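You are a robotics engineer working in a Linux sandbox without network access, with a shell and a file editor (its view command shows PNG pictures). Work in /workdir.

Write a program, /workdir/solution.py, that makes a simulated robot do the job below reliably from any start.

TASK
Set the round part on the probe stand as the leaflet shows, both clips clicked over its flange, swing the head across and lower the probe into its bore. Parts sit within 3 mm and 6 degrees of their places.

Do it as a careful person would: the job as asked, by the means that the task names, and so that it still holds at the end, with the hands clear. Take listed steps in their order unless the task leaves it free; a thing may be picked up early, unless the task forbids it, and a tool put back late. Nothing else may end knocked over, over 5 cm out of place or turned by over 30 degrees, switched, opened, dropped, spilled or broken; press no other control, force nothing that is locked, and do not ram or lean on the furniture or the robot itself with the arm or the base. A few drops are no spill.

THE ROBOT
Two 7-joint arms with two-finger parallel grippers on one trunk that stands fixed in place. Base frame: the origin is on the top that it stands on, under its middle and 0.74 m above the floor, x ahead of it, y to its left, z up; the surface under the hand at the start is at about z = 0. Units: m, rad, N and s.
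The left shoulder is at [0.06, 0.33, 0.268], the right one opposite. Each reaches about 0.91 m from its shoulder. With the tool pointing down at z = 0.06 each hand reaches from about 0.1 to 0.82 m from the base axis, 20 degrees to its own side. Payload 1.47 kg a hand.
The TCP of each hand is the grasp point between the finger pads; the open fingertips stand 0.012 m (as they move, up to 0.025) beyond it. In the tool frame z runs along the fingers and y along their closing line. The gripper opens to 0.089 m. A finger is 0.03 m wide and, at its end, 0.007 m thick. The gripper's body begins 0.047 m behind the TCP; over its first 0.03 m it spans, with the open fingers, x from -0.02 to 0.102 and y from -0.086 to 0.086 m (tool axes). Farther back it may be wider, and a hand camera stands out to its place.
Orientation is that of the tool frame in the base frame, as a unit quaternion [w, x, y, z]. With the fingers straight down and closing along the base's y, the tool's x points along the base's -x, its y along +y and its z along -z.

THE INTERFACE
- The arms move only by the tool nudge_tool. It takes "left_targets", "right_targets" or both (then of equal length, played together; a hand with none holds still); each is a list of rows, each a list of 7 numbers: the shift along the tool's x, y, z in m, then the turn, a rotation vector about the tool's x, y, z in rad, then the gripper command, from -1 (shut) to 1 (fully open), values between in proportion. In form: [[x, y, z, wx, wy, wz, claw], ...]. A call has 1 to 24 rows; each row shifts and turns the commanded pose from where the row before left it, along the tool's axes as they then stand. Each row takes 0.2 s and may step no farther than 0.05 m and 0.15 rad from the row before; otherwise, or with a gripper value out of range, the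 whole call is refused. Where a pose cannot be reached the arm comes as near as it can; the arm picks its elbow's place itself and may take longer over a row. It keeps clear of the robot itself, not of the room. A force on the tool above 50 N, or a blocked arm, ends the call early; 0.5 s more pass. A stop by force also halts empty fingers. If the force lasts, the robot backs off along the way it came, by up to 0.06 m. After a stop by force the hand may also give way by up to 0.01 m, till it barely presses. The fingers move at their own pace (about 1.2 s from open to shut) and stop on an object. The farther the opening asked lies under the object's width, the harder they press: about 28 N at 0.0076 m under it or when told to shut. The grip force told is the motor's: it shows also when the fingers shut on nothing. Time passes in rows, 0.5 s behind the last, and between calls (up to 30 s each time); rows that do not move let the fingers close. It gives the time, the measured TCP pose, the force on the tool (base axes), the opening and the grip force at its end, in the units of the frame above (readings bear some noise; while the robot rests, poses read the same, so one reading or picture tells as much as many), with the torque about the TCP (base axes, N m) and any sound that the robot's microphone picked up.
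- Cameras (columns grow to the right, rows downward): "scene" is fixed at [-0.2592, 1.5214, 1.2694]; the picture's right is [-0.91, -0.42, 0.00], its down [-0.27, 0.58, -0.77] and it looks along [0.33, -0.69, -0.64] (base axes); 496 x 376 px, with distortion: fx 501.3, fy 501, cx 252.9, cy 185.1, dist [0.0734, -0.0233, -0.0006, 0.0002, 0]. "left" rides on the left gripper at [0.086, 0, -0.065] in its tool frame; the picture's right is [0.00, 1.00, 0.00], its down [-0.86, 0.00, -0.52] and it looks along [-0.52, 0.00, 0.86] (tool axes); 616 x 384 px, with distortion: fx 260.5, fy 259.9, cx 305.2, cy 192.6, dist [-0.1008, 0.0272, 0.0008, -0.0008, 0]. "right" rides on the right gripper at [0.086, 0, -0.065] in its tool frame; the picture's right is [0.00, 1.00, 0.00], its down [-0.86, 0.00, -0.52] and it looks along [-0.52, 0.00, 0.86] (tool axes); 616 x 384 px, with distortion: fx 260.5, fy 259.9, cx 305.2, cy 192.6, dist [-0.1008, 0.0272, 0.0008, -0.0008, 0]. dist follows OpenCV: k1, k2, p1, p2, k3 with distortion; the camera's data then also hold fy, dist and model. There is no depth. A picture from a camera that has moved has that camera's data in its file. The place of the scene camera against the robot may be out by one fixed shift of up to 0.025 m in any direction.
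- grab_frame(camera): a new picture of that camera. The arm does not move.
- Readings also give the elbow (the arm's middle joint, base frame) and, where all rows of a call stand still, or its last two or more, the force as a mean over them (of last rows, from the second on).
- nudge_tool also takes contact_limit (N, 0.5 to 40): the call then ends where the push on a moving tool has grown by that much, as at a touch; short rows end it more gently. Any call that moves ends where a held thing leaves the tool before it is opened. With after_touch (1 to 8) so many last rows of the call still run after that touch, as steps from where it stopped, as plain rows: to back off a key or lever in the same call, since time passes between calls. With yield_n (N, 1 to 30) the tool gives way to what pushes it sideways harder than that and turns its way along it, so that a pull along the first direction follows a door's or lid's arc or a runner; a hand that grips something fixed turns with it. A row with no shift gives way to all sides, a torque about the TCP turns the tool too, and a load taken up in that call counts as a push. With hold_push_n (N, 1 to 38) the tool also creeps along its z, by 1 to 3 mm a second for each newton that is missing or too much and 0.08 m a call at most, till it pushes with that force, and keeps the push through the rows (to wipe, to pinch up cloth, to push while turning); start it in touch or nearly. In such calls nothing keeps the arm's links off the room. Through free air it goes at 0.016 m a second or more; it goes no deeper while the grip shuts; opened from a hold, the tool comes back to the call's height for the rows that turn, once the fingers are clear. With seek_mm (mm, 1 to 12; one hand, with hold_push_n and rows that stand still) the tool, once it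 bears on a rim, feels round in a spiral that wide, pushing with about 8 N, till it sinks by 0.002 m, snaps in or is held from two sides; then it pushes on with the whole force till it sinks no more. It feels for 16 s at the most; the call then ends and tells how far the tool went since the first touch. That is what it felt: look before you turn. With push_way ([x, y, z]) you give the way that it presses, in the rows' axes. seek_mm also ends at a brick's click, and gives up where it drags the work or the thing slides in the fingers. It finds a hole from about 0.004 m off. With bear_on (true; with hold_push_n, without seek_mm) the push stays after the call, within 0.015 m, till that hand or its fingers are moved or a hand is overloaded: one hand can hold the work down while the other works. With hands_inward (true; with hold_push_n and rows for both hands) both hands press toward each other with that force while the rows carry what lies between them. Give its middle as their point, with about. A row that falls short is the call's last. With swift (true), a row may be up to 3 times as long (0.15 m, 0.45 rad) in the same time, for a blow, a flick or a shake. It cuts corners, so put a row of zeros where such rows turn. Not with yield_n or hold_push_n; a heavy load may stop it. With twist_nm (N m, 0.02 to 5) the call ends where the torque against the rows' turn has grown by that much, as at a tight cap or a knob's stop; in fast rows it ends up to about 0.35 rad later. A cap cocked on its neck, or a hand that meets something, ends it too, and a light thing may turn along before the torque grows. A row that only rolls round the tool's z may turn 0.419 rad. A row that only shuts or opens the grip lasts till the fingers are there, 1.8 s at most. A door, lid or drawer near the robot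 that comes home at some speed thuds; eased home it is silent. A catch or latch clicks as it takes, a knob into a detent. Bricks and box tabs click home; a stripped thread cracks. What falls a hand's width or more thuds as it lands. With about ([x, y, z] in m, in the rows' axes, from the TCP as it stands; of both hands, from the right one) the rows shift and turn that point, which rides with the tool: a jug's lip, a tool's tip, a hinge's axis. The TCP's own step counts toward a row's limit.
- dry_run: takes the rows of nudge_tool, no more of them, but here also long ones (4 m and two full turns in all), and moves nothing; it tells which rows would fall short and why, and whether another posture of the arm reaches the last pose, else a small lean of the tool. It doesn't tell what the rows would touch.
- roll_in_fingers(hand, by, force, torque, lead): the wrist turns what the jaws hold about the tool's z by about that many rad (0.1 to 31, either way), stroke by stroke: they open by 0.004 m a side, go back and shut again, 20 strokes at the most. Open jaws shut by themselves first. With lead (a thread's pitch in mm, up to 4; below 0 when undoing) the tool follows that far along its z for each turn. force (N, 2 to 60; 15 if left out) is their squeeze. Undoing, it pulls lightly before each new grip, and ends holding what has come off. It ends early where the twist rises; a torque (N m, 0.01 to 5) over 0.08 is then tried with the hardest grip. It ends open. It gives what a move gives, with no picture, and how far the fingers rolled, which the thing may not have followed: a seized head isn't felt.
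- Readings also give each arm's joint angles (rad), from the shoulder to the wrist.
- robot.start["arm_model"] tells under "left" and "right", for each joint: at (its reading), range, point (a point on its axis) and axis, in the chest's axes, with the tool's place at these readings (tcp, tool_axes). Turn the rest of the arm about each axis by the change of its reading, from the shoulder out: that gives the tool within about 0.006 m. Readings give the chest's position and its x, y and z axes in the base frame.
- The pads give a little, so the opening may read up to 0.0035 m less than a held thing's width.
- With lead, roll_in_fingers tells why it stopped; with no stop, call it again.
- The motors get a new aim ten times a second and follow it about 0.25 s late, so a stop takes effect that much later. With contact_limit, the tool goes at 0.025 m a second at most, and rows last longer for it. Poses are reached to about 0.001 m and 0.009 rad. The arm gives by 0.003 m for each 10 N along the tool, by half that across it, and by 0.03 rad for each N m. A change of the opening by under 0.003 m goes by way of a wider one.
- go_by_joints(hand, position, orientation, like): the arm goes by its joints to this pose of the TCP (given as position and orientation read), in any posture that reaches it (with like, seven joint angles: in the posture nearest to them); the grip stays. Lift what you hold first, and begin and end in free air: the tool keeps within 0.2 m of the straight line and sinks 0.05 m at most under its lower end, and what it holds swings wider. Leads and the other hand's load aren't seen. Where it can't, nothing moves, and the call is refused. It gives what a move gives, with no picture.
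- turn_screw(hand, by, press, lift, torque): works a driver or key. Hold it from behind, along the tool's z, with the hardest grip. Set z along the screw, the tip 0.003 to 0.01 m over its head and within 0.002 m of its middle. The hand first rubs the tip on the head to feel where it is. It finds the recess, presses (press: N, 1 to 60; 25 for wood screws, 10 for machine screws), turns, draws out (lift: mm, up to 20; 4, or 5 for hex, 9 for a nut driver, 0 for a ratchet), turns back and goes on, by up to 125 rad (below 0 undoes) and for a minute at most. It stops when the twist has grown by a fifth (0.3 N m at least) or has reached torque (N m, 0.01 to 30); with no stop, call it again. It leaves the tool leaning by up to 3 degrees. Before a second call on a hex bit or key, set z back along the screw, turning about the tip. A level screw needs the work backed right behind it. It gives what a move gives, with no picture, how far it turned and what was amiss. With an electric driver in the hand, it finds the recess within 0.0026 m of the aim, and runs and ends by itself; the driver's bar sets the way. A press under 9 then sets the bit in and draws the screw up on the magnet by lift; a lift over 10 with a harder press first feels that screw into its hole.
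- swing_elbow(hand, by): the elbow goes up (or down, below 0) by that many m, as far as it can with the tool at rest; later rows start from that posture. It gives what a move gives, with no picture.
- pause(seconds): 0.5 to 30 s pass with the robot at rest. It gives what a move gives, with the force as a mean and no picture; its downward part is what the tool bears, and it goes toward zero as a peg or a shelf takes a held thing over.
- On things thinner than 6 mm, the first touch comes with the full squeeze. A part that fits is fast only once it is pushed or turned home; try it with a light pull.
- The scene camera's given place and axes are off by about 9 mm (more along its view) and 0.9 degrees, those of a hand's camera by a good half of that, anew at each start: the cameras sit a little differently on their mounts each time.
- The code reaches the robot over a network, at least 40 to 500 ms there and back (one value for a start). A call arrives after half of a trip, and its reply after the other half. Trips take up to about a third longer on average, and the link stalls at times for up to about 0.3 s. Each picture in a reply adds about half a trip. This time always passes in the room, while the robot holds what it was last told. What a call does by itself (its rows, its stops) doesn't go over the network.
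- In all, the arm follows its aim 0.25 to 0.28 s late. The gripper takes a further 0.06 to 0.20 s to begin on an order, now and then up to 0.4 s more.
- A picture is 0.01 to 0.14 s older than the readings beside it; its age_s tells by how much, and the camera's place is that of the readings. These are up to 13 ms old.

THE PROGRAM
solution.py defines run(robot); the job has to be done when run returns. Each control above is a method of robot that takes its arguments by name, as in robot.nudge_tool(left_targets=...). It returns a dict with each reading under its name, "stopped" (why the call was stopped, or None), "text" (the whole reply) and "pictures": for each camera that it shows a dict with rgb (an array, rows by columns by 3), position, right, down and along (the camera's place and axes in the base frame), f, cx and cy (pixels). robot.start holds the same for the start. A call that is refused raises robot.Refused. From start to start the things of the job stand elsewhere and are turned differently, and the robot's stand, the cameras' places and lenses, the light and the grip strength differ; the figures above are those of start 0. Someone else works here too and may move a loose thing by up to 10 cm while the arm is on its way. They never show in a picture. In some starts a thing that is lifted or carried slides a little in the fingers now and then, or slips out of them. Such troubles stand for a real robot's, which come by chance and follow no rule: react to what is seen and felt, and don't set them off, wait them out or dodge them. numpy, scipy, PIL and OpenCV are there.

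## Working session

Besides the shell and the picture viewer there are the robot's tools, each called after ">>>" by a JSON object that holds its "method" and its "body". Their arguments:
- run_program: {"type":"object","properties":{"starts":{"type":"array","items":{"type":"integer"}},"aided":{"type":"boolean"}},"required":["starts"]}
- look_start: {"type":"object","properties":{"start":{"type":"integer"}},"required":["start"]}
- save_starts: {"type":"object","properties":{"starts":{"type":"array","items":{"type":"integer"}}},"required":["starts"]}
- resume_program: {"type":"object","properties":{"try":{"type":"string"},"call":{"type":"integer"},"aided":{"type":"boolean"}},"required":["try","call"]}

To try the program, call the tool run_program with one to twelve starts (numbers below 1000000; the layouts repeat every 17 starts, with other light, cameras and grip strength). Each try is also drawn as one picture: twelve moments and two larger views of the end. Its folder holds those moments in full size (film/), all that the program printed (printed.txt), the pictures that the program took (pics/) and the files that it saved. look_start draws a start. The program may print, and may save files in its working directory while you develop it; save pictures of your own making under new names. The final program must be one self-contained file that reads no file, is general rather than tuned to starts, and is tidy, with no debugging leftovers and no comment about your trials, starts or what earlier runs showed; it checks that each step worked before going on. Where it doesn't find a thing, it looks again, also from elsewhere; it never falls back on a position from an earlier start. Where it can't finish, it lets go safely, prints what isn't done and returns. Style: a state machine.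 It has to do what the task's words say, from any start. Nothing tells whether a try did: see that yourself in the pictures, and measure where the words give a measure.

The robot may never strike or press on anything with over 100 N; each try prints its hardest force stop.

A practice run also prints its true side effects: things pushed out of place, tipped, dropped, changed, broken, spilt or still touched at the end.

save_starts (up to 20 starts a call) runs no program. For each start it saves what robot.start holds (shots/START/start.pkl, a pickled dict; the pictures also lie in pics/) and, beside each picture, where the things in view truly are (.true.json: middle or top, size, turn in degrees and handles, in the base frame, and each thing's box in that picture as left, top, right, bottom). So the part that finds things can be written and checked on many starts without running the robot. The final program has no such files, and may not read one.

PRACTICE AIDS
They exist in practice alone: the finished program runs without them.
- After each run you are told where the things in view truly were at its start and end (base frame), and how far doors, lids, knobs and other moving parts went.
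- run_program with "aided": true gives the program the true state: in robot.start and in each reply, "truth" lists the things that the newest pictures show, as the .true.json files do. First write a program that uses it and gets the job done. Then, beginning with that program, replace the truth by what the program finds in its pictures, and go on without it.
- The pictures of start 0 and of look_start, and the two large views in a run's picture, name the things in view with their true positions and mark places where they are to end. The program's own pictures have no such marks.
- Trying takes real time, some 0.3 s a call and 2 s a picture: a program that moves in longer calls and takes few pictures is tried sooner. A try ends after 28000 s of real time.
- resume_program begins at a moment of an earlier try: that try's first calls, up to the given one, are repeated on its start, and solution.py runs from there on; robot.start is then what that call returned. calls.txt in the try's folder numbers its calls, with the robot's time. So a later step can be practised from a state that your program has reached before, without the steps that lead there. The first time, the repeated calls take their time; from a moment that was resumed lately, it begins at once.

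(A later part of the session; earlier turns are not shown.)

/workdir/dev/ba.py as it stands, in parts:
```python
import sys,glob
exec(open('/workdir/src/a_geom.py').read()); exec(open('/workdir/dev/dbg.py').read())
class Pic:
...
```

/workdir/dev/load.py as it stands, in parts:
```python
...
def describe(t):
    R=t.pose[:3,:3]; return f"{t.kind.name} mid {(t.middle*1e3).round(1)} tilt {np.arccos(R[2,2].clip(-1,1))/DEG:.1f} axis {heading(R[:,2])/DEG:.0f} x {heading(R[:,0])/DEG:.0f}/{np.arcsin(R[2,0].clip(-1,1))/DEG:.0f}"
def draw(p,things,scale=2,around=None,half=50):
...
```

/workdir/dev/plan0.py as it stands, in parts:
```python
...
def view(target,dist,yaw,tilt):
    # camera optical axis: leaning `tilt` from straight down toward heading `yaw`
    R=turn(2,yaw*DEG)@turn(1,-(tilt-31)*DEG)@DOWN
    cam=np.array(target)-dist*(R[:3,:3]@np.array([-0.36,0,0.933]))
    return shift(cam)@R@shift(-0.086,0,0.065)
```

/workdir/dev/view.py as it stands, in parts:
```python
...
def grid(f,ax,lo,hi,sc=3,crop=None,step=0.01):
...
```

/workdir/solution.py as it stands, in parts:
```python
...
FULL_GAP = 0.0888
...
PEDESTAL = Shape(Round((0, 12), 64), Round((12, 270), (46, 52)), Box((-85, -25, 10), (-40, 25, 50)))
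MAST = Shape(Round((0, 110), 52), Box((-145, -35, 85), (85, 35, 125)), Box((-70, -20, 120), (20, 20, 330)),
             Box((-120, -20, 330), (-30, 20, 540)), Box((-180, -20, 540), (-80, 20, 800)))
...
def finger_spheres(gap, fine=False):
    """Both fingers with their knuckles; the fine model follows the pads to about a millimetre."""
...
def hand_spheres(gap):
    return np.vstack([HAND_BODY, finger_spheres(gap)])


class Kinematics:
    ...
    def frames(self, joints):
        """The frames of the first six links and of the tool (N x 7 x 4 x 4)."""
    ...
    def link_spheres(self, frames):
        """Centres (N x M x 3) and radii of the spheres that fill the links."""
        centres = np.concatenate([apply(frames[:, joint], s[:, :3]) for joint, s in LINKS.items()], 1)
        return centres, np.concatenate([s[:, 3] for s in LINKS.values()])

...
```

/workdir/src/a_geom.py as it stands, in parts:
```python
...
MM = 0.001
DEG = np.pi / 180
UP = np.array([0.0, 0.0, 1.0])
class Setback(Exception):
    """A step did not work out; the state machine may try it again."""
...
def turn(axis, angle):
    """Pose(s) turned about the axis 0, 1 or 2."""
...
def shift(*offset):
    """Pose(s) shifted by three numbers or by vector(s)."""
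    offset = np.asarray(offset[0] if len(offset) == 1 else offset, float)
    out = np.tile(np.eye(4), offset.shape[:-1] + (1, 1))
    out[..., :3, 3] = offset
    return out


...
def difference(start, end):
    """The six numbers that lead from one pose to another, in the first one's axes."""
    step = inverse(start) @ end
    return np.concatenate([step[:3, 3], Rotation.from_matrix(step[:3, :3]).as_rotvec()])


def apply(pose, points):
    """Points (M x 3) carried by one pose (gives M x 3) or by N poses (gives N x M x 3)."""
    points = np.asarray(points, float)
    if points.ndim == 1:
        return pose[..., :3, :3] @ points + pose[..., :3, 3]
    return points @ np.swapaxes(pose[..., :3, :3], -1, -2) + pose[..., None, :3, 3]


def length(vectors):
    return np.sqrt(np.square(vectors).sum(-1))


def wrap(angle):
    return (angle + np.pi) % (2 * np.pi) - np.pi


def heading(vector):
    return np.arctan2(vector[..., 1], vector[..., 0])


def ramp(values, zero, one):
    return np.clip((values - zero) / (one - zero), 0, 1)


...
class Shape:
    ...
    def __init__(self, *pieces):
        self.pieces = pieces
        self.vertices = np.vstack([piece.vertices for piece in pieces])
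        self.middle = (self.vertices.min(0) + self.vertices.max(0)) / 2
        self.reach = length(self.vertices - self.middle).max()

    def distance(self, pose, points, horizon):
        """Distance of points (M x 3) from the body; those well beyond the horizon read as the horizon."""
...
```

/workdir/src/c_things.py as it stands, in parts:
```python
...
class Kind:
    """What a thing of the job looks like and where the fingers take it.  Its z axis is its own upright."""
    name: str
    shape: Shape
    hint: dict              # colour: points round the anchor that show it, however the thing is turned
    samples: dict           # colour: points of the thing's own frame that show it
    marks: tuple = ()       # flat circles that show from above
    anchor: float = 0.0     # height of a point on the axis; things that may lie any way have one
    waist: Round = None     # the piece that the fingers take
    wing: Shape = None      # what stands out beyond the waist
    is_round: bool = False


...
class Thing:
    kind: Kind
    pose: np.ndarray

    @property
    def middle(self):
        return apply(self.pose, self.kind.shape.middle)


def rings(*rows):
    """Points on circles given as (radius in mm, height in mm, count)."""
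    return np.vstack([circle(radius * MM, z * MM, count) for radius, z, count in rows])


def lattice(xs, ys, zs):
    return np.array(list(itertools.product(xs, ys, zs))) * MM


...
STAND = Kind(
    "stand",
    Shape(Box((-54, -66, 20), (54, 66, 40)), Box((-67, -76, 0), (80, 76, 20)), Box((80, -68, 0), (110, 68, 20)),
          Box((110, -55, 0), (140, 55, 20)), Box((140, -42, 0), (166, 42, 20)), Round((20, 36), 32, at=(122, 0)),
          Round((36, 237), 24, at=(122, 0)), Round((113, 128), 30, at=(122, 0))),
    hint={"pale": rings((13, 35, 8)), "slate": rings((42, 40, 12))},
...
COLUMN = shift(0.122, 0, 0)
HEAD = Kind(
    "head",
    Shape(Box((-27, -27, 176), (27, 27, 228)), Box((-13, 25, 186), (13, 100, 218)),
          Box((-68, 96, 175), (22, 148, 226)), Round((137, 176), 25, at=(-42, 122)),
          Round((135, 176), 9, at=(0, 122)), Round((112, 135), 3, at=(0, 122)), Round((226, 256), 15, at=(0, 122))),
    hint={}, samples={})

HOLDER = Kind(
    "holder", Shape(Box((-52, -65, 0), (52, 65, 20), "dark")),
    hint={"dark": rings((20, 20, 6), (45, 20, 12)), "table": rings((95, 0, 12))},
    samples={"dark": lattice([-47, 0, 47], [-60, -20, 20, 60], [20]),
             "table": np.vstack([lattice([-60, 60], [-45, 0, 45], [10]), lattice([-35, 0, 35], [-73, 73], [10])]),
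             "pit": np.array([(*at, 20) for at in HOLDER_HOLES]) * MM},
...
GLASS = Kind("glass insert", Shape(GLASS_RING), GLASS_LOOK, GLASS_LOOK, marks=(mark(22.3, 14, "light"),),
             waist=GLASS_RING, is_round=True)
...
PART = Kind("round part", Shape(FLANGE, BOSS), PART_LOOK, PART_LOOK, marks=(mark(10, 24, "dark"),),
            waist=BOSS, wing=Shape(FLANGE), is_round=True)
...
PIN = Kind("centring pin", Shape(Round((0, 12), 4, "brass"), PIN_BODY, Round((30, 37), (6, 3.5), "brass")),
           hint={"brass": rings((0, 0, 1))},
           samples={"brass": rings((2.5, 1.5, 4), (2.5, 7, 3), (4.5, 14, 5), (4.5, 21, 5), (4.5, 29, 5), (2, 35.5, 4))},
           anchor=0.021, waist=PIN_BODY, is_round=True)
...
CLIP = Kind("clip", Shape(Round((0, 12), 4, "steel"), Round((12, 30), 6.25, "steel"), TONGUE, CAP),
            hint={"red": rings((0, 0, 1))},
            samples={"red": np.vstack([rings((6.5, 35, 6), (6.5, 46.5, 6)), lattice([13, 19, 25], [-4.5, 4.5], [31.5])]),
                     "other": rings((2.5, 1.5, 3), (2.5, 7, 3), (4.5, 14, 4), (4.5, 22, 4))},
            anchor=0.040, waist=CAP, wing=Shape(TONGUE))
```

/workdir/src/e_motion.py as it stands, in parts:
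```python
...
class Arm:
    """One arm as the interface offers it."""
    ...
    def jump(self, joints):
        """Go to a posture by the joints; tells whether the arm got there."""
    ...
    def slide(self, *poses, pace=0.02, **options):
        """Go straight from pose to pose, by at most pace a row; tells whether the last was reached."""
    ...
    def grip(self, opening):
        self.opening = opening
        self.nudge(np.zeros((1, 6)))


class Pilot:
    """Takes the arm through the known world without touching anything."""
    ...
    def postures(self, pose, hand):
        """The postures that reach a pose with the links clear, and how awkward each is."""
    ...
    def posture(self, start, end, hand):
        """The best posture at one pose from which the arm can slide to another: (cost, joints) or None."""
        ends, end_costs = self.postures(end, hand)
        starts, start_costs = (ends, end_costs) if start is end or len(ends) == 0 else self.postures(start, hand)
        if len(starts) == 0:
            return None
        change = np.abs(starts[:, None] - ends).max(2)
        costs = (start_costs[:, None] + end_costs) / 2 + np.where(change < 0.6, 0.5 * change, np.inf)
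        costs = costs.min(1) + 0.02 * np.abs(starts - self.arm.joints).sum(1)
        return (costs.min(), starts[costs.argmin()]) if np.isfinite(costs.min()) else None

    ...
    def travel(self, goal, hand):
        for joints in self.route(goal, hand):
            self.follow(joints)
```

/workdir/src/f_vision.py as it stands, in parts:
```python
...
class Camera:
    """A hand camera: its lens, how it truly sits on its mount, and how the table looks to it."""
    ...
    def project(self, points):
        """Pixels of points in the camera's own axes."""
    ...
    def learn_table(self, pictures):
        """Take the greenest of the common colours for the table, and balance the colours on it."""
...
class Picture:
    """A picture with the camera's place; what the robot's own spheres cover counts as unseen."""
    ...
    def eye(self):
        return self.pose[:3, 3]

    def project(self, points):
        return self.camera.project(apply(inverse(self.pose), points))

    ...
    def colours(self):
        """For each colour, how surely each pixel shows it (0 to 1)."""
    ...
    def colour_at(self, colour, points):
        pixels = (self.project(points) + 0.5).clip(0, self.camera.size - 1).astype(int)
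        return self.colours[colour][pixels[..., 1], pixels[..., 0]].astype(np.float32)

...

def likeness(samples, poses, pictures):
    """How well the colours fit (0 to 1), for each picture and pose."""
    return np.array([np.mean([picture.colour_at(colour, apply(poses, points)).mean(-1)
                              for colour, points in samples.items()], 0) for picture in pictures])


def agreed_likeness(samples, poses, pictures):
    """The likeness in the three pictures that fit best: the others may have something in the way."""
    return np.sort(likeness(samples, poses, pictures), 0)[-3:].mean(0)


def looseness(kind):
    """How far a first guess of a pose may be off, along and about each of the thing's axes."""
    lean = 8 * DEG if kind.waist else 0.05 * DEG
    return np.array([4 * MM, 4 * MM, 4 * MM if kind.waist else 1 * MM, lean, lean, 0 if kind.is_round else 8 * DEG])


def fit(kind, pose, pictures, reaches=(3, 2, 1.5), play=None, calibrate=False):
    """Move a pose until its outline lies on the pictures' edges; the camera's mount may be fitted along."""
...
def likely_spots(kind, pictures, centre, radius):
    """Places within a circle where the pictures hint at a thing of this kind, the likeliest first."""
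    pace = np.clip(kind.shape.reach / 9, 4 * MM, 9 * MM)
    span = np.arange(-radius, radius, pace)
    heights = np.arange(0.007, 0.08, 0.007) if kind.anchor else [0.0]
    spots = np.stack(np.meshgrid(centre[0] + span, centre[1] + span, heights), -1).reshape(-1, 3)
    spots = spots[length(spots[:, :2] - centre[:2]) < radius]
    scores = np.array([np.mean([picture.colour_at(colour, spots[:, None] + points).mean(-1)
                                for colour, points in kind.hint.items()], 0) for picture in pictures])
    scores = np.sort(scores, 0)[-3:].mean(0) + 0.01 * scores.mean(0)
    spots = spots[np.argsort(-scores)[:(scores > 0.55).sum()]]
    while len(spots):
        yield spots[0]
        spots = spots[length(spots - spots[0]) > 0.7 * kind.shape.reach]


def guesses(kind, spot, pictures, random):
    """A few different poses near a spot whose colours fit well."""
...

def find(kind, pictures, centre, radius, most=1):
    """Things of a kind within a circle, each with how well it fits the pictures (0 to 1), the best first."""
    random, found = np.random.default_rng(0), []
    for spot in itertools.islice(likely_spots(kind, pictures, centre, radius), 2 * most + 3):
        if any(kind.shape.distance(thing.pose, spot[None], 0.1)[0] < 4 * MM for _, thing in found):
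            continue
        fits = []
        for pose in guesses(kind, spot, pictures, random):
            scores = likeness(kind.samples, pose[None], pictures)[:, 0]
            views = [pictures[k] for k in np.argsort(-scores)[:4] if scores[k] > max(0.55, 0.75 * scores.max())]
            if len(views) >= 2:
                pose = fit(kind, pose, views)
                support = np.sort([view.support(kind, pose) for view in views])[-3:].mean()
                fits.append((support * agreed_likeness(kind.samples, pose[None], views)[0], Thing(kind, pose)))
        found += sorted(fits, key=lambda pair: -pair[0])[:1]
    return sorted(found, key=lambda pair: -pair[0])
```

```bash
cd /workdir && ls runs/011_start1/pics | head -5; cat runs/011_start1/pics/*002*.json | head -c 600; head -8 runs/011_start1/calls.txt | cut -c1-200
python - <<'E'
s=open('/workdir/src/f_vision.py').read()
old=s[s.index('def likeness('):s.index('def looseness')]
new='''def likeness(samples, poses, pictures):
    """How well the colours fit (0 to 1), for each picture and pose."""
    return np.array([np.mean([picture.colour_at(colour, apply(poses, points)).mean(-1)
                              for colour, points in samples.items()], 0) for picture in pictures])


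def agreed_likeness(samples, poses, pictures):
    """The likeness in the three pictures that fit best, as the others may have something in the way.

    Bare table seen where the thing's main colour should be counts against it in any picture.
    """
    scores = likeness(samples, poses, pictures)
    bare = likeness({"table": next(iter(samples.values()))}, poses, pictures)
    return np.sort(scores, 0)[-3:].mean(0) + 0.01 * scores.mean(0) - 0.4 * bare.max(0)


'''
s=s.replace(old,new)
old=s[s.index('    scores = np.array([np.mean([picture.colour_at(colour, spots'):s.index('    spots = spots[np.argsort(-scores)')]
s=s.replace(old,'    scores = agreed_likeness(kind.hint, shift(spots), pictures)\n')
s=s.replace("(scores > 0.55).sum()","(scores > 0.45).sum()")
old=s[s.index('def find('):]
new='''def find(kind, pictures, centre, radius, most=1):
    """Up to so many things of a kind within a circle, the one that fits the pictures best first."""
    random, found = np.random.default_rng(0), []
    for spot in itertools.islice(likely_spots(kind, pictures, centre, radius), 2 * most + 3):
        for pose in guesses(kind, spot, pictures, random):
            scores = likeness(kind.samples, pose[None], pictures)[:, 0]
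            views = [pictures[k] for k in np.argsort(-scores)[:4] if scores[k] > max(0.55, 0.75 * scores.max())]
            if len(views) >= 2:
                pose = fit(kind, pose, views)
                support = np.sort([view.support(kind, pose) for view in views])[-3:].mean()
                found.append(Thing(kind, pose, support * agreed_likeness(kind.samples, pose[None], pictures)[0]))
    things = []
    for thing in sorted(found, key=lambda t: -t.quality):
        if thing.quality > 0.25 and not any(thing.overlaps(other) for other in things):
            things.append(thing)
    return things[:most]
'''
s=s.replace(old,new)
open('/workdir/src/f_vision.py','w').write(s)
s=open('/workdir/src/c_things.py').read()
s=s.replace('''    pose: np.ndarray

    @property
    def middle(self):
        return apply(self.pose, self.kind.shape.middle)
''','''    pose: np.ndarray
    quality: float = 1.0    # how well it fitted the pictures

    @property
    def middle(self):
        return apply(self.pose, self.kind.shape.middle)

    def distance(self, points, horizon=0.08):
        return self.kind.shape.distance(self.pose, points, horizon)

    def overlaps(self, other):
        return (other.distance(apply(self.pose, self.kind.shape.core)) < 0).any()
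''')
s=s.replace('''    hint: dict              #''','''    hint: dict = None       #''').replace("    samples: dict           #","    samples: dict = None    #")
s=s.replace(''',
    hint={}, samples={})''',")")
open('/workdir/src/c_things.py','w').write(s)
s=open('/workdir/src/a_geom.py').read()
s=s.replace('''        self.reach = length(self.vertices - self.middle).max()
''','''        self.reach = length(self.vertices - self.middle).max()
        self.core = np.vstack([0.4 * p.vertices[::len(p.vertices) // 8] + 0.6 * p.vertices.mean(0) for p in pieces])
''')
open('/workdir/src/a_geom.py','w').write(s)
E
cat > src/d_world.py <<'E'


# ---------------------------------------------------------------- the known world

class Clutter:
    """Whatever else stands on the table, as heights over a grid; what has not been seen counts as full."""

    CELL, CORNER, CELLS = 0.006, np.array([-0.24, -0.3, 0.0]), (176, 236, 62)
    TALLEST = 0.276

    def __init__(self):
        self.ground = self.CORNER + self.CELL * np.moveaxis(np.indices(self.CELLS[:2] + (1,))[..., 0], 0, -1)
        self.heights = np.full(self.CELLS[:2], self.TALLEST)
        self.rebuild()

    def carve(self, picture):
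        """Whatever lies on a line of sight to bare table is empty."""
        bare = (picture.colours["table"] > 0.5).astype(np.uint8)
        bare = cv2.dilate(cv2.erode(bare, np.ones((5, 5))), np.ones((3, 3)))
        for z in np.concatenate([np.arange(0, 8), np.arange(8, self.TALLEST / self.CELL, 2)]) * self.CELL:
            higher = self.heights > z
            pixels = (picture.project(self.ground[higher] + z * UP) + 0.5).clip(0, picture.camera.size - 1).astype(int)
            self.heights[higher] = np.where(bare[pixels[:, 1], pixels[:, 0]], z, self.heights[higher])

    def make_room(self, thing):
        """A thing that is known by its shape is no clutter."""
        near = thing.distance((self.ground + 5 * MM * UP).reshape(-1, 3)) < 0.016
        self.heights[near.reshape(self.heights.shape)] = 0

    def rebuild(self):
        """Work out the distances anew; low, narrow strips are tape."""
        heights = np.where(self.heights > 0.015, self.heights, ndimage.grey_opening(self.heights, (3, 3)))
        free = np.arange(self.CELLS[2]) * self.CELL >= heights[..., None] - MM
        self.field = (ndimage.distance_transform_edt(free) * self.CELL - 3 * MM).astype(np.float32)

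    def distance(self, points):
        return ndimage.map_coordinates(self.field, ((points - self.CORNER) / self.CELL).T, order=1, mode="nearest")


class World:
    """The table, the things whose places are known, and the clutter."""

    def __init__(self, base):
        self.things = [Thing(Kind("mast", MAST), np.eye(4)), Thing(Kind("pedestal", PEDESTAL), base)]
        self.clutter = Clutter()

    def update_clutter(self, pictures):
        for picture in pictures:
            self.clutter.carve(picture)
        for thing in self.things:
            self.clutter.make_room(thing)
        self.clutter.rebuild()

    def distance(self, points, without=()):
        """Distance of points (... x 3) from everything that stands on the table."""
        flat = points.reshape(-1, 3)
        out = self.clutter.distance(flat)
        low, high = flat.min(0), flat.max(0)
        for thing in self.things:
            if thing not in without and length(thing.middle - thing.middle.clip(low, high)) < thing.kind.shape.reach + 0.05:
                out = np.minimum(out, thing.distance(flat, 0.05))
        return np.minimum(out, 0.05).reshape(points.shape[:-1]) if out.size else out

    def clearance(self, centres, radii, floor=0.0, without=()):
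        """The least room round each set of spheres (... x M), the table at the floor's height included."""
        return (np.minimum(self.distance(centres, without), centres[..., 2] - floor) - radii).min(-1)
E
sed -i 's/thing.kind.shape.reach + 0.05:/thing.kind.shape.reach + 0.09:/; s/thing.distance(flat, 0.05))/thing.distance(flat, 0.09))/; s/return np.minimum(out, 0.05).reshape(points.shape\[:-1\]) if out.size else out/return out.reshape(points.shape[:-1])/' src/d_world.py
cat > src/g_lookout.py <<'E'


class Lookout:
    """Brings the hand camera to places from which it sees what is asked for."""

    MOUNT = np.array([0.086, 0.0, -0.065])
    SQUINT = 21 * DEG       # between the fingers' direction and the line of sight to the open part of a picture

    def __init__(self, robot, pilot):
        self.robot, self.pilot, self.arm, self.world = robot, pilot, pilot.arm, pilot.world
        self.camera = Camera(robot.start["pictures"][self.arm.side])

    def snap(self):
        data = self.robot.grab_frame(camera=self.arm.side)["pictures"][self.arm.side]
        fingers = finger_spheres(self.arm.gap)
        centres, radii = self.arm.kinematics.link_spheres(self.arm.kinematics.frames(self.arm.joints))
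        blockers = np.column_stack([np.vstack([apply(self.arm.pose, fingers[:, :3]), centres[0]]),
                                    np.concatenate([fingers[:, 3], radii])])
        return Picture(self.camera, data, blockers)

    def look(self, points, distance, lean=30 * DEG, earlier=(), without=(), yaw=None):
        """A picture of some points, leaning by about so much, from another side than the earlier pictures."""
        target, hand = np.mean(points, 0), hand_spheres(FULL_GAP)
        yaws, leans, spans = (grid.ravel() for grid in np.meshgrid(
            np.arange(24) * 15 * DEG, np.array([-55, -42, -30, -15, 0, 15, 30]) * DEG, [1, 1.3]))
        poses = (shift(target) @ turn(2, yaws) @ turn(1, np.pi + leans) @ shift(-distance * spans[:, None] * UP)
                 @ turn(1, self.SQUINT) @ shift(-self.MOUNT))
        eyes = apply(poses, self.MOUNT)
        lines = points[:, None] + (eyes[:, None, None] - points[:, None]) * np.geomspace(0.03, 1, 24)[:, None]
        hidden = (self.world.distance(lines, without) < 0).any(-1).mean(-1)
        costs = 6 * hidden + (np.abs(np.abs(leans) - lean) / (20 * DEG)) ** 2 + 2 * (spans - 1)
        if yaw is not None:
            costs += np.abs(wrap(yaws - yaw))
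        for picture in earlier:
            former = (picture.eye - target) / length(picture.eye - target)
            costs += 3 * ramp(np.arccos(((eyes - target) @ former / length(eyes - target)).clip(-1, 1)), 50 * DEG, 0)
        room = self.world.clearance(apply(poses, hand[:, :3]), hand[:, 3], floor=0.035)
        costs = np.where(room > self.pilot.BERTH, costs + 0.01 / np.maximum(room, 0.01), np.inf)
        options = []
        for k in np.argsort(costs)[:min(np.isfinite(costs).sum(), 80)]:
            posture = self.pilot.posture(poses[k], None, hand)
            if posture:
                options.append((costs[k] + posture[0] + 0.25 * np.abs(posture[1] - self.arm.joints).max(), posture[1]))
            if len(options) == 10:
                break
        if not options:
            raise Setback("no place to look from")
        if self.arm.opening != FULL_GAP:
            self.arm.grip(FULL_GAP)
        self.pilot.travel(min(options, key=lambda option: option[0])[1], hand)
        return self.snap()

    def look_round(self, points, count=3, distance=0.16, without=()):
        pictures = []
        for _ in range(count):
            pictures.append(self.look(points, distance, earlier=pictures, without=without))
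        return pictures
E
python - <<'E'
s=open('/workdir/src/e_motion.py').read()
s=s.replace('''        """The best posture at one pose from which the arm can slide to another: (cost, joints) or None."""
        ends, end_costs = self.postures(end, hand)
        starts, start_costs = (ends, end_costs) if start is end or len(ends) == 0 else self.postures(start, hand)
''','''        """The best posture at a pose from which the arm can slide on to another, if any: (cost, joints) or None."""
        ends, end_costs = self.postures(start if end is None else end, hand)
        starts, start_costs = (ends, end_costs) if end is None or len(ends) == 0 else self.postures(start, hand)
''')
open('/workdir/src/e_motion.py','w').write(s)
E
cat > dev/hook.py <<'E'


# ---- development hook
import pickle,time
np.set_printoptions(precision=3,suppress=True,linewidth=190)
def describe(t):
    R=t.pose[:3,:3]; return f"{t.kind.name} q{t.quality:.2f} mid {(t.middle*1e3).round(1)} tilt {np.arccos(R[2,2].clip(-1,1))/DEG:.1f} axis {heading(R[:,2])/DEG:.0f} x {heading(R[:,0])/DEG:.0f}/{np.arcsin(R[2,0].clip(-1,1))/DEG:.0f}"
class Proxy:
    def __init__(s,robot):
        s._r=robot; s.start=robot.start; s.state=robot.start; s.n=0; s.calls=0; s.log=open('log.txt','w'); s.truth=robot.start.get('truth')
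    def __getattr__(s,name):
        f=getattr(s._r,name)
        if name=='Refused': return f
        def call(**kw):
            r=f(**kw); s.calls+=1
            if name=='grab_frame':
                p=dict(r['pictures'][kw['camera']]); p['rgb']=cv2.imencode('.png',p['rgb'][:,:,::-1])[1]; s.truth=r.get('truth')
                pickle.dump(dict(pic=p,state={k:v for k,v in s.state.items() if k not in('pictures','truth')},truth=r.get('truth')),open(f'v{s.n:03d}.pkl','wb')); print(f'{s.calls} PIC v{s.n:03d}',file=s.log); s.n+=1
            elif 'left_position' in r:
                s.state=r; notes=[l for l in r['text'].split('\n') if l and not l.startswith(('t:','left_','right_','chest','left joints','right joints'))]
                rows=kw.get('left_targets'); what=name if rows is None else f"nudge{len(rows)} {(np.sum(rows,0)[:3]*1e3).round(1)} c{rows[-1][6]:.2f} "+str({k:(np.round(v,2).tolist()) for k,v in kw.items() if k!='left_targets'} or '')
                print(s.calls,f"t{r['t']}",what,'->',(np.array(r['left_position'])*1e3).round(1),'F',r['left_contact_force'],'gap',round(r['left_finger_gap']*1e3,1),r['left_gripper_force'],r['stopped'] or '',*notes,file=s.log)
            s.log.flush(); return r
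        return call
    def note(s,*a): print('#',*a,file=s.log); s.log.flush()
E
cat > dev/collect2.py <<'E'

def run(robot):
    robot=Proxy(robot); t0=time.time()
    left,right=Arm(robot,'left'),Arm(robot,'right')
    for a in (right,left): a.slide(shift(0,0,0.38-a.pose[2,3])@a.pose,pace=0.045)
    T=shift(0.25,-0.62,0.4)@turn(2,1.5)@turn(1,np.pi)
    Q=right.kinematics.postures(T); right.jump(Q[(np.abs(Q-right.joints).sum(1)*0.1-3*right.kinematics.frames(Q)[:,2,2,3]).argmin()])
    w=World(left.kinematics.base); p=Pilot(left,w); L=Lookout(robot,p); P=[]
    for x,y in ((0.14,0.72),(0.25,0.48),(0.16,0.12),(0.4,0.2)):
        P.append(L.look(np.array([[x,y,0.3]]),0.14,lean=0,yaw=0))
    L.camera.learn_table(P)
    st=find(STAND,P,np.array([.25,.4,0]),0.5)[0]; head=Thing(HEAD,st.pose@COLUMN); w.things+=[st,head]; w.update_clutter(P)
    robot.note(describe(st))
    stage=apply(st.pose,rings((45,42,6)))
    C=L.look_round(stage,4,0.19)
    st.pose=fit(STAND,st.pose,C,(14,8),calibrate=True)
    G=C+[q for q in P if likeness(STAND.samples,st.pose[None],[q])[0,0]>0.6]
    st.pose=fit(STAND,st.pose,G,(5,3,2,1.5,1.5),calibrate=True); head.pose=st.pose@COLUMN
    print(st.pose[:3,3]*1e3,heading(st.pose[:3,0])/DEG,difference(np.eye(4),L.camera.correction)*1e3,[round(float(q.support(STAND,st.pose)),2) for q in G])
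    pickle.dump((L.camera.correction,st.pose),open('calib.pkl','wb'))
    w.clutter=Clutter(); w.update_clutter(P+C)
    S=[L.look(apply(st.pose,lattice([80,150],[100,160],[10])),0.28,lean=45*DEG),L.look(apply(st.pose,lattice([80,170],[-90,-200],[10])),0.3,lean=20*DEG)]
    A=P+C+S; found=[]
    for kind,n in((HOLDER,1),(GLASS,1),(PART,1),(PIN,3),(CLIP,2)):
        F=find(kind,A,apply(st.pose,[0,-.08,0]),0.36,n); found+=F
        for x in F: robot.note(describe(x))
    print('found',len(found))
    w.things+=found; w.update_clutter(S); np.save('heights.npy',w.clutter.heights)
    for x in found[1:]:
        try: V=L.look_round(apply(x.pose,x.kind.shape.core[::3]),3,0.16,without=[x])
        except Setback as e: print(describe(x),e); continue
        F=find(x.kind,V,x.middle,0.03,1)
        robot.note('close',robot.n-3,describe(F[0]) if F else 'lost '+describe(x))
    print('real',round(time.time()-t0),'cpu',round(time.process_time()))
E
cat src/*.py dev/hook.py dev/collect2.py > solution.py; python -c "import solution"; sed -i 's/d=pickle.load(open(f,.rb.)); st=/d=pickle.load(open(f,"rb"))\n        if d["pic"]["rgb"].ndim<3: d["pic"]["rgb"]=cv2.imdecode(d["pic"]["rgb"],1)[:,:,::-1].copy()\n        st=/' dev/load.py; sed -i 's/return f"{t.kind.name} mid/return f"{t.kind.name} q{t.quality:.2f} mid/' dev/load.py
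```

```text
000_left.json
000_left.png
000_right.json
000_right.png
000_scene.json
1 1.2 s nudge_tool
2 2.2 s nudge_tool
3 6.5 s go_by_joints
4 9.1 s go_by_joints
5 9.3 s grab_frame
6 14.2 s go_by_joints
7 14.4 s grab_frame
8 17.1 s go_by_jointscat: 'runs/011_start1/pics/*002*.json': No such file or directory
```

>>> {"method": "run_program", "body": {"starts": [4,6,8,13]}}

```text
start 4: the program ran to its end; ended at 182 s after 87 calls; force stops 0; side effects: none; picture: runs/012_start4/film.png
truly, at the start (base frame, m): glass insert middle [0.092, 0.66, 0.007], turned 59.0 degrees; round part middle [0.118, 0.519, 0.012], turned -26.0 degrees; centring pin middle [0.285, 0.243, 0.019], turned 30.0 degrees; centring pin middle [0.232, 0.607, 0.019], turned -133.0 degrees; centring pin middle [0.343, 0.246, 0.019], turned 81.0 degrees; stage clip middle [0.166, 0.419, 0.007], turned 115.0 degrees; stage clip middle [0.408, 0.371, 0.007], turned -109.0 degrees; leaflet middle [0.623, -0.115, 0.133], turned -90.0 degrees; blue mandrel middle [0.058, 0.75, 0.025], turned 90.0 degrees; blue mandrel middle [0.112, 0.75, 0.025], turned 90.0 degrees; clear window ring middle [0.436, 0.071, 0.004], turned 90.0 degrees; blue mandrel middle [0.058, 0.804, 0.025], turned 90.0 degrees; datum ball middle [0.166, 0.75, 0.031], turned 90.0 degrees; blue mandrel middle [0.112, 0.804, 0.025], turned 90.0 degrees; datum ball middle [0.166, 0.804, 0.031], turned 90.0 degrees; carrying knob middle [-0.01, 0.818, 0.02], turned 90.0 degrees
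truly, at the end (base frame, m): glass insert middle [0.092, 0.66, 0.007], turned 59.0 degrees; round part middle [0.118, 0.519, 0.012], turned -26.0 degrees; centring pin middle [0.285, 0.243, 0.019], turned 30.0 degrees; centring pin middle [0.232, 0.607, 0.019], turned -133.0 degrees; centring pin middle [0.343, 0.246, 0.019], turned 81.0 degrees; stage clip middle [0.166, 0.419, 0.007], turned 115.0 degrees; stage clip middle [0.408, 0.371, 0.007], turned -109.0 degrees; swivel column middle [0.386, 0.518, 0.118], turned to 0.0 degrees (shut 0.0, open 90.0); pin holder middle [0.269, 0.34, 0.01], turned -90.0 degrees; leaflet middle [0.584, 0.422, 0.133], turned -97.0 degrees; small probe head middle [0.37, 0.6, 0.2], slid to 0.0 (shut 0.0, open 0.05); clear window ring middle [0.436, 0.071, 0.004], turned 90.0 degrees; blue bezel middle [0.276, 0.088, 0.004], turned -90.0 degrees
truly, parts that move: small probe head slides from 0 (shut) to 50 (open) mm: 0 at the start, 0 to 0 on the way, 0 at the end; swivel column turns from 0 (shut) to 90 (open) degrees: 0 at the start, 0 to 0 on the way, 0 at the end
[264.012 517.419  -0.52 ] -0.001650024906570546 [ 2.446  0.91  11.14  -0.043 -1.574  0.774] [0.84, 0.89, 0.79, 0.86, 0.76, 0.73, 0.77, 0.8]
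found 8
clip q0.42 mid [393.5 372.7  13.5] tilt 129.9 axis -46 x 65/-23 no clear way for the arm
real 266 cpu 63

start 6: the program crashed; ended at 33 s after 17 calls; force stops 0; side effects: none; picture: runs/012_start6/film.png
truly, at the start (base frame, m): glass insert middle [0.172, 0.484, 0.007], turned 33.0 degrees; round part middle [0.354, 0.5, 0.012], turned 59.0 degrees; centring pin middle [0.28, 0.265, 0.019], turned -64.0 degrees; centring pin middle [0.314, 0.045, 0.019], turned 74.0 degrees; centring pin middle [0.38, 0.193, 0.019], turned -103.0 degrees; stage clip middle [0.067, 0.25, 0.01], turned -113.0 degrees; stage clip middle [0.393, 0.267, 0.007], turned 23.0 degrees; leaflet middle [0.623, -0.265, 0.133], turned -90.0 degrees; small probe head middle [0.37, 0.45, 0.2], slid to 0.0 (shut 0.0, open 0.05); swivel column middle [0.386, 0.368, 0.118], turned to 0.0 degrees (shut 0.0, open 90.0); clear window ring middle [0.436, -0.079, 0.004], turned 90.0 degrees; leaflet middle [0.393, 0.835, 0.133], turned -90.0 degrees; mandrel holder middle [0.139, 0.627, 0.01], turned -90.0 degrees; blue bezel middle [0.276, -0.062, 0.004], turned -90.0 degrees; leaflet middle [0.596, 0.263, 0.133], turned -87.0 degrees
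truly, at the end (base frame, m): glass insert middle [0.172, 0.484, 0.007], turned 33.0 degrees; round part middle [0.354, 0.5, 0.012], turned 59.0 degrees; centring pin middle [0.28, 0.265, 0.019], turned -64.0 degrees; centring pin middle [0.314, 0.045, 0.019], turned 74.0 degrees; centring pin middle [0.38, 0.193, 0.019], turned -103.0 degrees; stage clip middle [0.067, 0.25, 0.01], turned -113.0 degrees; stage clip middle [0.393, 0.267, 0.007], turned 23.0 degrees; small probe head middle [0.37, 0.45, 0.2], slid to 0.0 (shut 0.0, open 0.05); swivel column middle [0.386, 0.368, 0.118], turned to 0.0 degrees (shut 0.0, open 90.0); pin holder middle [0.269, 0.19, 0.01], turned -90.0 degrees; datum ball middle [0.166, 0.6, 0.031], turned 90.0 degrees; leaflet middle [0.596, 0.263, 0.133], turned -87.0 degrees; blue mandrel middle [0.112, 0.6, 0.025], turned 90.0 degrees; datum ball middle [0.22, 0.654, 0.031], turned 90.0 degrees; mandrel holder middle [0.139, 0.627, 0.01], turned -90.0 degrees; blue mandrel middle [0.058, 0.6, 0.025], turned 90.0 degrees
truly, parts that move: small probe head slides from 0 (shut) to 50 (open) mm: 0 at the start, 0 to 0 on the way, 0 at the end; swivel column turns from 0 (shut) to 90 (open) degrees: 0 at the start, 0 to 0 on the way, 0 at the end
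Traceback (most recent call last):
  File "solution.py", line 974, in run
    C=L.look_round(stage,4,0.19)
  File "solution.py", line 933, in look_round
    pictures.append(self.look(points, distance, earlier=pictures, without=without))
                    ~~~~~~~~~^^^^^^^^^^^^^^^^^^^^^^^^^^^^^^^^^^^^^^^^^^^^^^^^^^^^^
  File "solution.py", line 927, in look
    self.pilot.travel(min(options, key=lambda option: option[0])[1], hand)
    ~~~~~~~~~~~~~~~~~^^^^^^^^^^^^^^^^^^^^^^^^^^^^^^^^^^^^^^^^^^^^^^^^^^^^^
  File "solution.py", line 610, in travel
    for joints in self.route(goal, hand):
                  ~~~~~~~~~~^^^^^^^^^^^^
  File "solution.py", line 597, in route
    raise Setback("no clear way for the arm")
<run_path>.Setback: no clear way for the arm

start 8: the program crashed; ended at 35 s after 15 calls; force stops 1, the hardest at 52 N; side effects: pr column is still touched; picture: runs/012_start8/film.png
truly, at the start (base frame, m): glass insert middle [0.379, 0.482, 0.007], turned 31.0 degrees; round part middle [0.168, 0.769, 0.012], turned -67.0 degrees; centring pin middle [0.238, 0.523, 0.012], turned -69.0 degrees; centring pin middle [0.309, 0.311, 0.019], turned 180.0 degrees; centring pin middle [0.272, 0.348, 0.006], turned 166.0 degrees; stage clip middle [0.244, 0.33, 0.007], turned -178.0 degrees; stage clip middle [0.154, 0.651, 0.007], turned -67.0 degrees; leaflet middle [0.623, -0.015, 0.133], turned -90.0 degrees; clear window ring middle [0.436, 0.171, 0.004], turned 90.0 degrees; lamp housing middle [0.292, -0.015, 0.037], turned -90.0 degrees; small probe head middle [0.37, 0.7, 0.2], slid to 0.0 (shut 0.0, open 0.05); blue mandrel middle [0.058, 0.85, 0.025], turned 90.0 degrees; blue mandrel middle [0.112, 0.85, 0.025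], turned 90.0 degrees; blue bezel middle [0.276, 0.188, 0.004], turned -90.0 degrees; datum ball middle [0.166, 0.85, 0.031], turned 90.0 degrees; blue mandrel middle [0.058, 0.904, 0.025], turned 90.0 degrees
truly, at the end (base frame, m): glass insert middle [0.379, 0.482, 0.007], turned 31.0 degrees; round part middle [0.168, 0.769, 0.012], turned -67.0 degrees; centring pin middle [0.238, 0.523, 0.012], turned -69.0 degrees; centring pin middle [0.309, 0.311, 0.019], turned 180.0 degrees; centring pin middle [0.272, 0.348, 0.006], turned 166.0 degrees; stage clip middle [0.244, 0.33, 0.007], turned -178.0 degrees; stage clip middle [0.154, 0.651, 0.007], turned -67.0 degrees; swivel column middle [0.386, 0.618, 0.118], turned to -0.0 degrees (shut 0.0, open 90.0); pin holder middle [0.269, 0.44, 0.01], turned -90.0 degrees; small probe head middle [0.37, 0.7, 0.2], slid to 0.0 (shut 0.0, open 0.05); leaflet middle [0.565, 0.466, 0.133], turned -96.0 degrees; datum ball middle [0.166, 0.85, 0.031], turned 90.0 degrees; blue mandrel middle [0.112, 0.85, 0.025], turned 90.0 degrees; datum ball middle [0.22, 0.904, 0.031], turned 90.0 degrees; mandrel holder middle [0.139, 0.877, 0.01], turned -90.0 degrees; blue bezel middle [0.276, 0.188, 0.004], turned -90.0 degrees
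truly, parts that move: small probe head slides from 0 (shut) to 50 (open) mm: 0 at the start, 0 to 0 on the way, 0 at the end; swivel column turns from 0 (shut) to 90 (open) degrees: 0 at the start, 0 to 0 on the way, -0 at the end
Traceback (most recent call last):
  File "solution.py", line 974, in run
    C=L.look_round(stage,4,0.19)
  File "solution.py", line 933, in look_round
    pictures.append(self.look(points, distance, earlier=pictures, without=without))
                    ~~~~~~~~~^^^^^^^^^^^^^^^^^^^^^^^^^^^^^^^^^^^^^^^^^^^^^^^^^^^^^
  File "solution.py", line 927, in look
    self.pilot.travel(min(options, key=lambda option: option[0])[1], hand)
    ~~~~~~~~~~~~~~~~~^^^^^^^^^^^^^^^^^^^^^^^^^^^^^^^^^^^^^^^^^^^^^^^^^^^^^
  File "solution.py", line 611, in travel
    self.follow(joints)
    ~~~~~~~~~~~^^^^^^^^
  File "solution.py", line 605, in follow
    self.follow(goal)
    ~~~~~~~~~~~^^^^^^
  File "solution.py", line 607, in follow
    raise Setback(f"the arm stopped on its way ({self.arm.reply['stopped']})")
<run_path>.Setback: the arm stopped on its way (stopped (left hand): the force on the tool passed its limit at 52 N (the readings are from after the stop); the commanded pose is now the measured one)

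start 13: the program ran to its end; ended at 182 s after 87 calls; force stops 0; side effects: none; picture: runs/012_start13/film.png
truly, at the start (base frame, m): glass insert middle [0.348, 0.656, 0.007], turned 74.0 degrees; round part middle [0.406, 0.361, 0.012], turned 32.0 degrees; centring pin middle [0.205, 0.207, 0.006], turned 5.0 degrees; centring pin middle [0.197, 0.25, 0.006], turned 163.0 degrees; centring pin middle [0.16, 0.486, 0.019], turned 88.0 degrees; stage clip middle [0.325, 0.248, 0.007], turned 110.0 degrees; stage clip middle [0.24, 0.615, 0.007], turned 47.0 degrees; clear window ring middle [0.436, 0.071, 0.004], turned 90.0 degrees; blue mandrel middle [0.058, 0.75, 0.025], turned 90.0 degrees; blue mandrel middle [0.112, 0.75, 0.025], turned 90.0 degrees; blue mandrel middle [0.058, 0.804, 0.025], turned 90.0 degrees; datum ball middle [0.166, 0.75, 0.031], turned 90.0 degrees; blue mandrel middle [0.112, 0.804, 0.025], turned 90.0 degrees; datum ball middle [0.166, 0.804, 0.031], turned 90.0 degrees; leaflet middle [0.623, -0.115, 0.133], turned -90.0 degrees; carrying knob middle [-0.01, 0.818, 0.02], turned 90.0 degrees
truly, at the end (base frame, m): glass insert middle [0.348, 0.656, 0.007], turned 74.0 degrees; round part middle [0.447, 0.417, 0.012], turned 34.0 degrees; centring pin middle [0.205, 0.207, 0.006], turned 5.0 degrees; centring pin middle [0.197, 0.25, 0.006], turned 163.0 degrees; centring pin middle [0.16, 0.486, 0.019], turned 88.0 degrees; stage clip middle [0.325, 0.248, 0.007], turned 110.0 degrees; stage clip middle [0.24, 0.615, 0.007], turned 47.0 degrees; pin holder middle [0.258, 0.332, 0.01], turned -93.0 degrees; blue bezel middle [0.276, 0.088, 0.004], turned -90.0 degrees; clear window ring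 middle [0.436, 0.071, 0.004], turned 90.0 degrees; swivel column middle [0.386, 0.518, 0.118], turned to 0.0 degrees (shut 0.0, open 90.0); leaflet middle [0.623, 0.413, 0.133], turned -91.0 degrees; small probe head middle [0.37, 0.6, 0.2], slid to 0.0 (shut 0.0, open 0.05); lamp housing middle [0.291, -0.115, 0.037], turned -90.0 degrees
truly, parts that move: small probe head slides from 0 (shut) to 50 (open) mm: 0 at the start, 0 to 0 on the way, 0 at the end; swivel column turns from 0 (shut) to 90 (open) degrees: 0 at the start, 0 to 0 on the way, 0 at the end
[263.959 517.787  -0.595] 0.06686177061224936 [ 0.915 -4.529  2.352 -0.546 -5.021  2.449] [0.83, 0.88, 0.87, 0.85, 0.75, 0.73, 0.73, 0.79]
found 8
real 251 cpu 46
```

```bash
cd /workdir && cut -c1-230 runs/012_start8/log.txt; grep '^#' runs/012_start4/log.txt runs/012_start13/log.txt -h | cut -c1-150;  cut -c1-200 runs/012_start6/log.txt | tail -8
```

```text
1 t1.3 nudge_tool -> [ 68.4 730.5 359.9] F [0.2, -0.4, 0.0] gap 89.0 0.0 
2 t2.2 nudge1 [  0.    0.  -20.1] c1.00  -> [ 67.9 730.9 378.8] F [-0.2, -0.2, -0.5] gap 89.0 0.0 
3 t6.6 go_by_joints -> [ 68.1 731.  379. ] F [0.3, 0.4, 0.1] gap 89.0 0.1 
4 t8.6 go_by_joints -> [196.9 720.8 348.3] F [0.4, 0.1, 0.2] gap 89.0 0.0 
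5 PIC v000
6 t10.7 go_by_joints -> [307.4 480.  348.3] F [-0.1, 0.4, -0.5] gap 89.0 0.1 
7 PIC v001
8 t17.9 go_by_joints -> [216.7 119.9 348. ] F [-1.0, 0.4, -0.4] gap 89.0 0.2 
9 PIC v002
10 t21.2 go_by_joints -> [457.6 199.8 348.2] F [0.0, -0.4, 0.3] gap 89.0 0.0 
11 PIC v003
# stand q0.56 mid [316.5 613.4 118.3] tilt 0.0 axis -105 x -1/0
12 t27.3 go_by_joints -> [495.8 388.4 329.4] F [0.3, -0.5, -1.4] gap 89.0 0.1 
13 t30.6 go_by_joints -> [354.  577.2 509.3] F [0.7, 0.4, -0.7] gap 89.0 0.1 
14 t32.8 go_by_joints -> [344.5 531.8 119.2] F [0.1, 1.1, -0.1] gap 89.0 0.0 
15 t34.5 go_by_joints -> [286.9 552.8  93.1] F [0.5, 0.6, -0.1] gap 89.0 0.2 stopped (left hand): the force on the tool passed its limit at 52 N (the readings are from after the stop); the commanded pose is now the measured one st
# stand q0.70 mid [310.6 515.5 127.1] tilt 0.0 axis 55 x 0/-0
# holder q0.85 mid [269.1 339.4   9.5] tilt 0.0 axis -133 x 0/0
# glass insert q0.55 mid [ 91.8 659.4   6.6] tilt 0.7 axis 156 x 31/0
# round part q0.62 mid [118.6 517.7  11.6] tilt 0.6 axis -35 x 22/-0
# centring pin q0.80 mid [343.9 244.4  19.1] tilt 8.0 axis 113 x 151/-6
# centring pin q0.76 mid [285.  241.1  19.1] tilt 6.5 axis 103 x -153/2
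# centring pin q0.75 mid [232.7 606.1  17.9] tilt 2.3 axis 132 x 68/-1
# clip q0.60 mid [166.2 417.7   7.3] tilt 88.5 axis 59 x -31/-9
# clip q0.42 mid [393.5 372.7  13.5] tilt 129.9 axis -46 x 65/-23
# close 10 glass insert q0.77 mid [ 92.1 659.2   6.1] tilt 1.8 axis -114 x 19/1
# close 13 lost round part q0.62 mid [118.6 517.7  11.6] tilt 0.6 axis -35 x 22/-0
# close 16 centring pin q0.77 mid [343.8 245.5  18.3] tilt 0.8 axis 107 x 53/-0
# close 19 centring pin q0.79 mid [285.1 242.   17.9] tilt 0.5 axis 29 x -60/-0
# close 22 centring pin q0.87 mid [231.7 606.4  18.1] tilt 0.9 axis 23 x -139/1
# close 25 clip q0.61 mid [165.7 418.3   6.3] tilt 87.7 axis 60 x -30/-2
# stand q0.73 mid [316.6 519.4 121.7] tilt 0.0 axis -85 x 0/-0
# holder q0.82 mid [258.  332.    9.1] tilt 0.0 axis -134 x -3/0
# glass insert q0.63 mid [347.9 656.    6.4] tilt 0.9 axis 73 x 78/-1
# round part q0.70 mid [406.6 360.5  11.4] tilt 0.4 axis 148 x -128/-0
# centring pin q0.82 mid [205.7 206.5   5.6] tilt 98.0 axis -87 x -179/-15
# centring pin q0.78 mid [160.4 485.   18.4] tilt 2.2 axis 64 x 90/-2
# centring pin q0.72 mid [196.9 248.8   6.7] tilt 103.3 axis -105 x 17/-66
# clip q0.58 mid [238.1 618.   13.8] tilt 82.0 axis -11 x -109/44
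# clip q0.30 mid [315.4 268.2   9.9] tilt 91.1 axis -12 x 78/16
# close 10 glass insert q0.85 mid [348.6 656.2   5.8] tilt 0.6 axis 28 x -34/-0
# close 13 lost round part q0.70 mid [406.6 360.5  11.4] tilt 0.4 axis 148 x -128/-0
# close 16 centring pin q0.77 mid [205.5 207.5   5.3] tilt 89.0 axis -84 x 6/2
# close 19 centring pin q0.88 mid [160.5 485.3  17.8] tilt 0.4 axis 66 x -18/-0
# close 22 centring pin q0.78 mid [205.5 207.3   5.6] tilt 91.8 axis -85 x -179/-67
# close 25 clip q0.49 mid [239.7 615.    6.4] tilt 88.5 axis -9 x -99/-3
# close 28 lost clip q0.30 mid [315.4 268.2   9.9] tilt 91.1 axis -12 x 78/16
11 PIC v003
# stand q0.64 mid [307.2 366.7 128.4] tilt 0.0 axis 71 x 0/-0
12 t27.0 go_by_joints -> [249.6 496.1 382.8] F [0.0, 0.6, 0.8] gap 89.0 0.0 
13 t29.0 go_by_joints -> [187.8 436.2 108.6] F [0.0, -0.8, -0.6] gap 89.0 0.0 
14 PIC v004
15 t31.7 go_by_joints -> [247.7 350.2 193.6] F [0.4, 0.1, 0.0] gap 89.0 0.0 
16 t33.0 go_by_joints -> [282.5 351.6 215.6] F [-0.2, -0.4, -0.6] gap 89.0 0.1 
17 PIC v005
```

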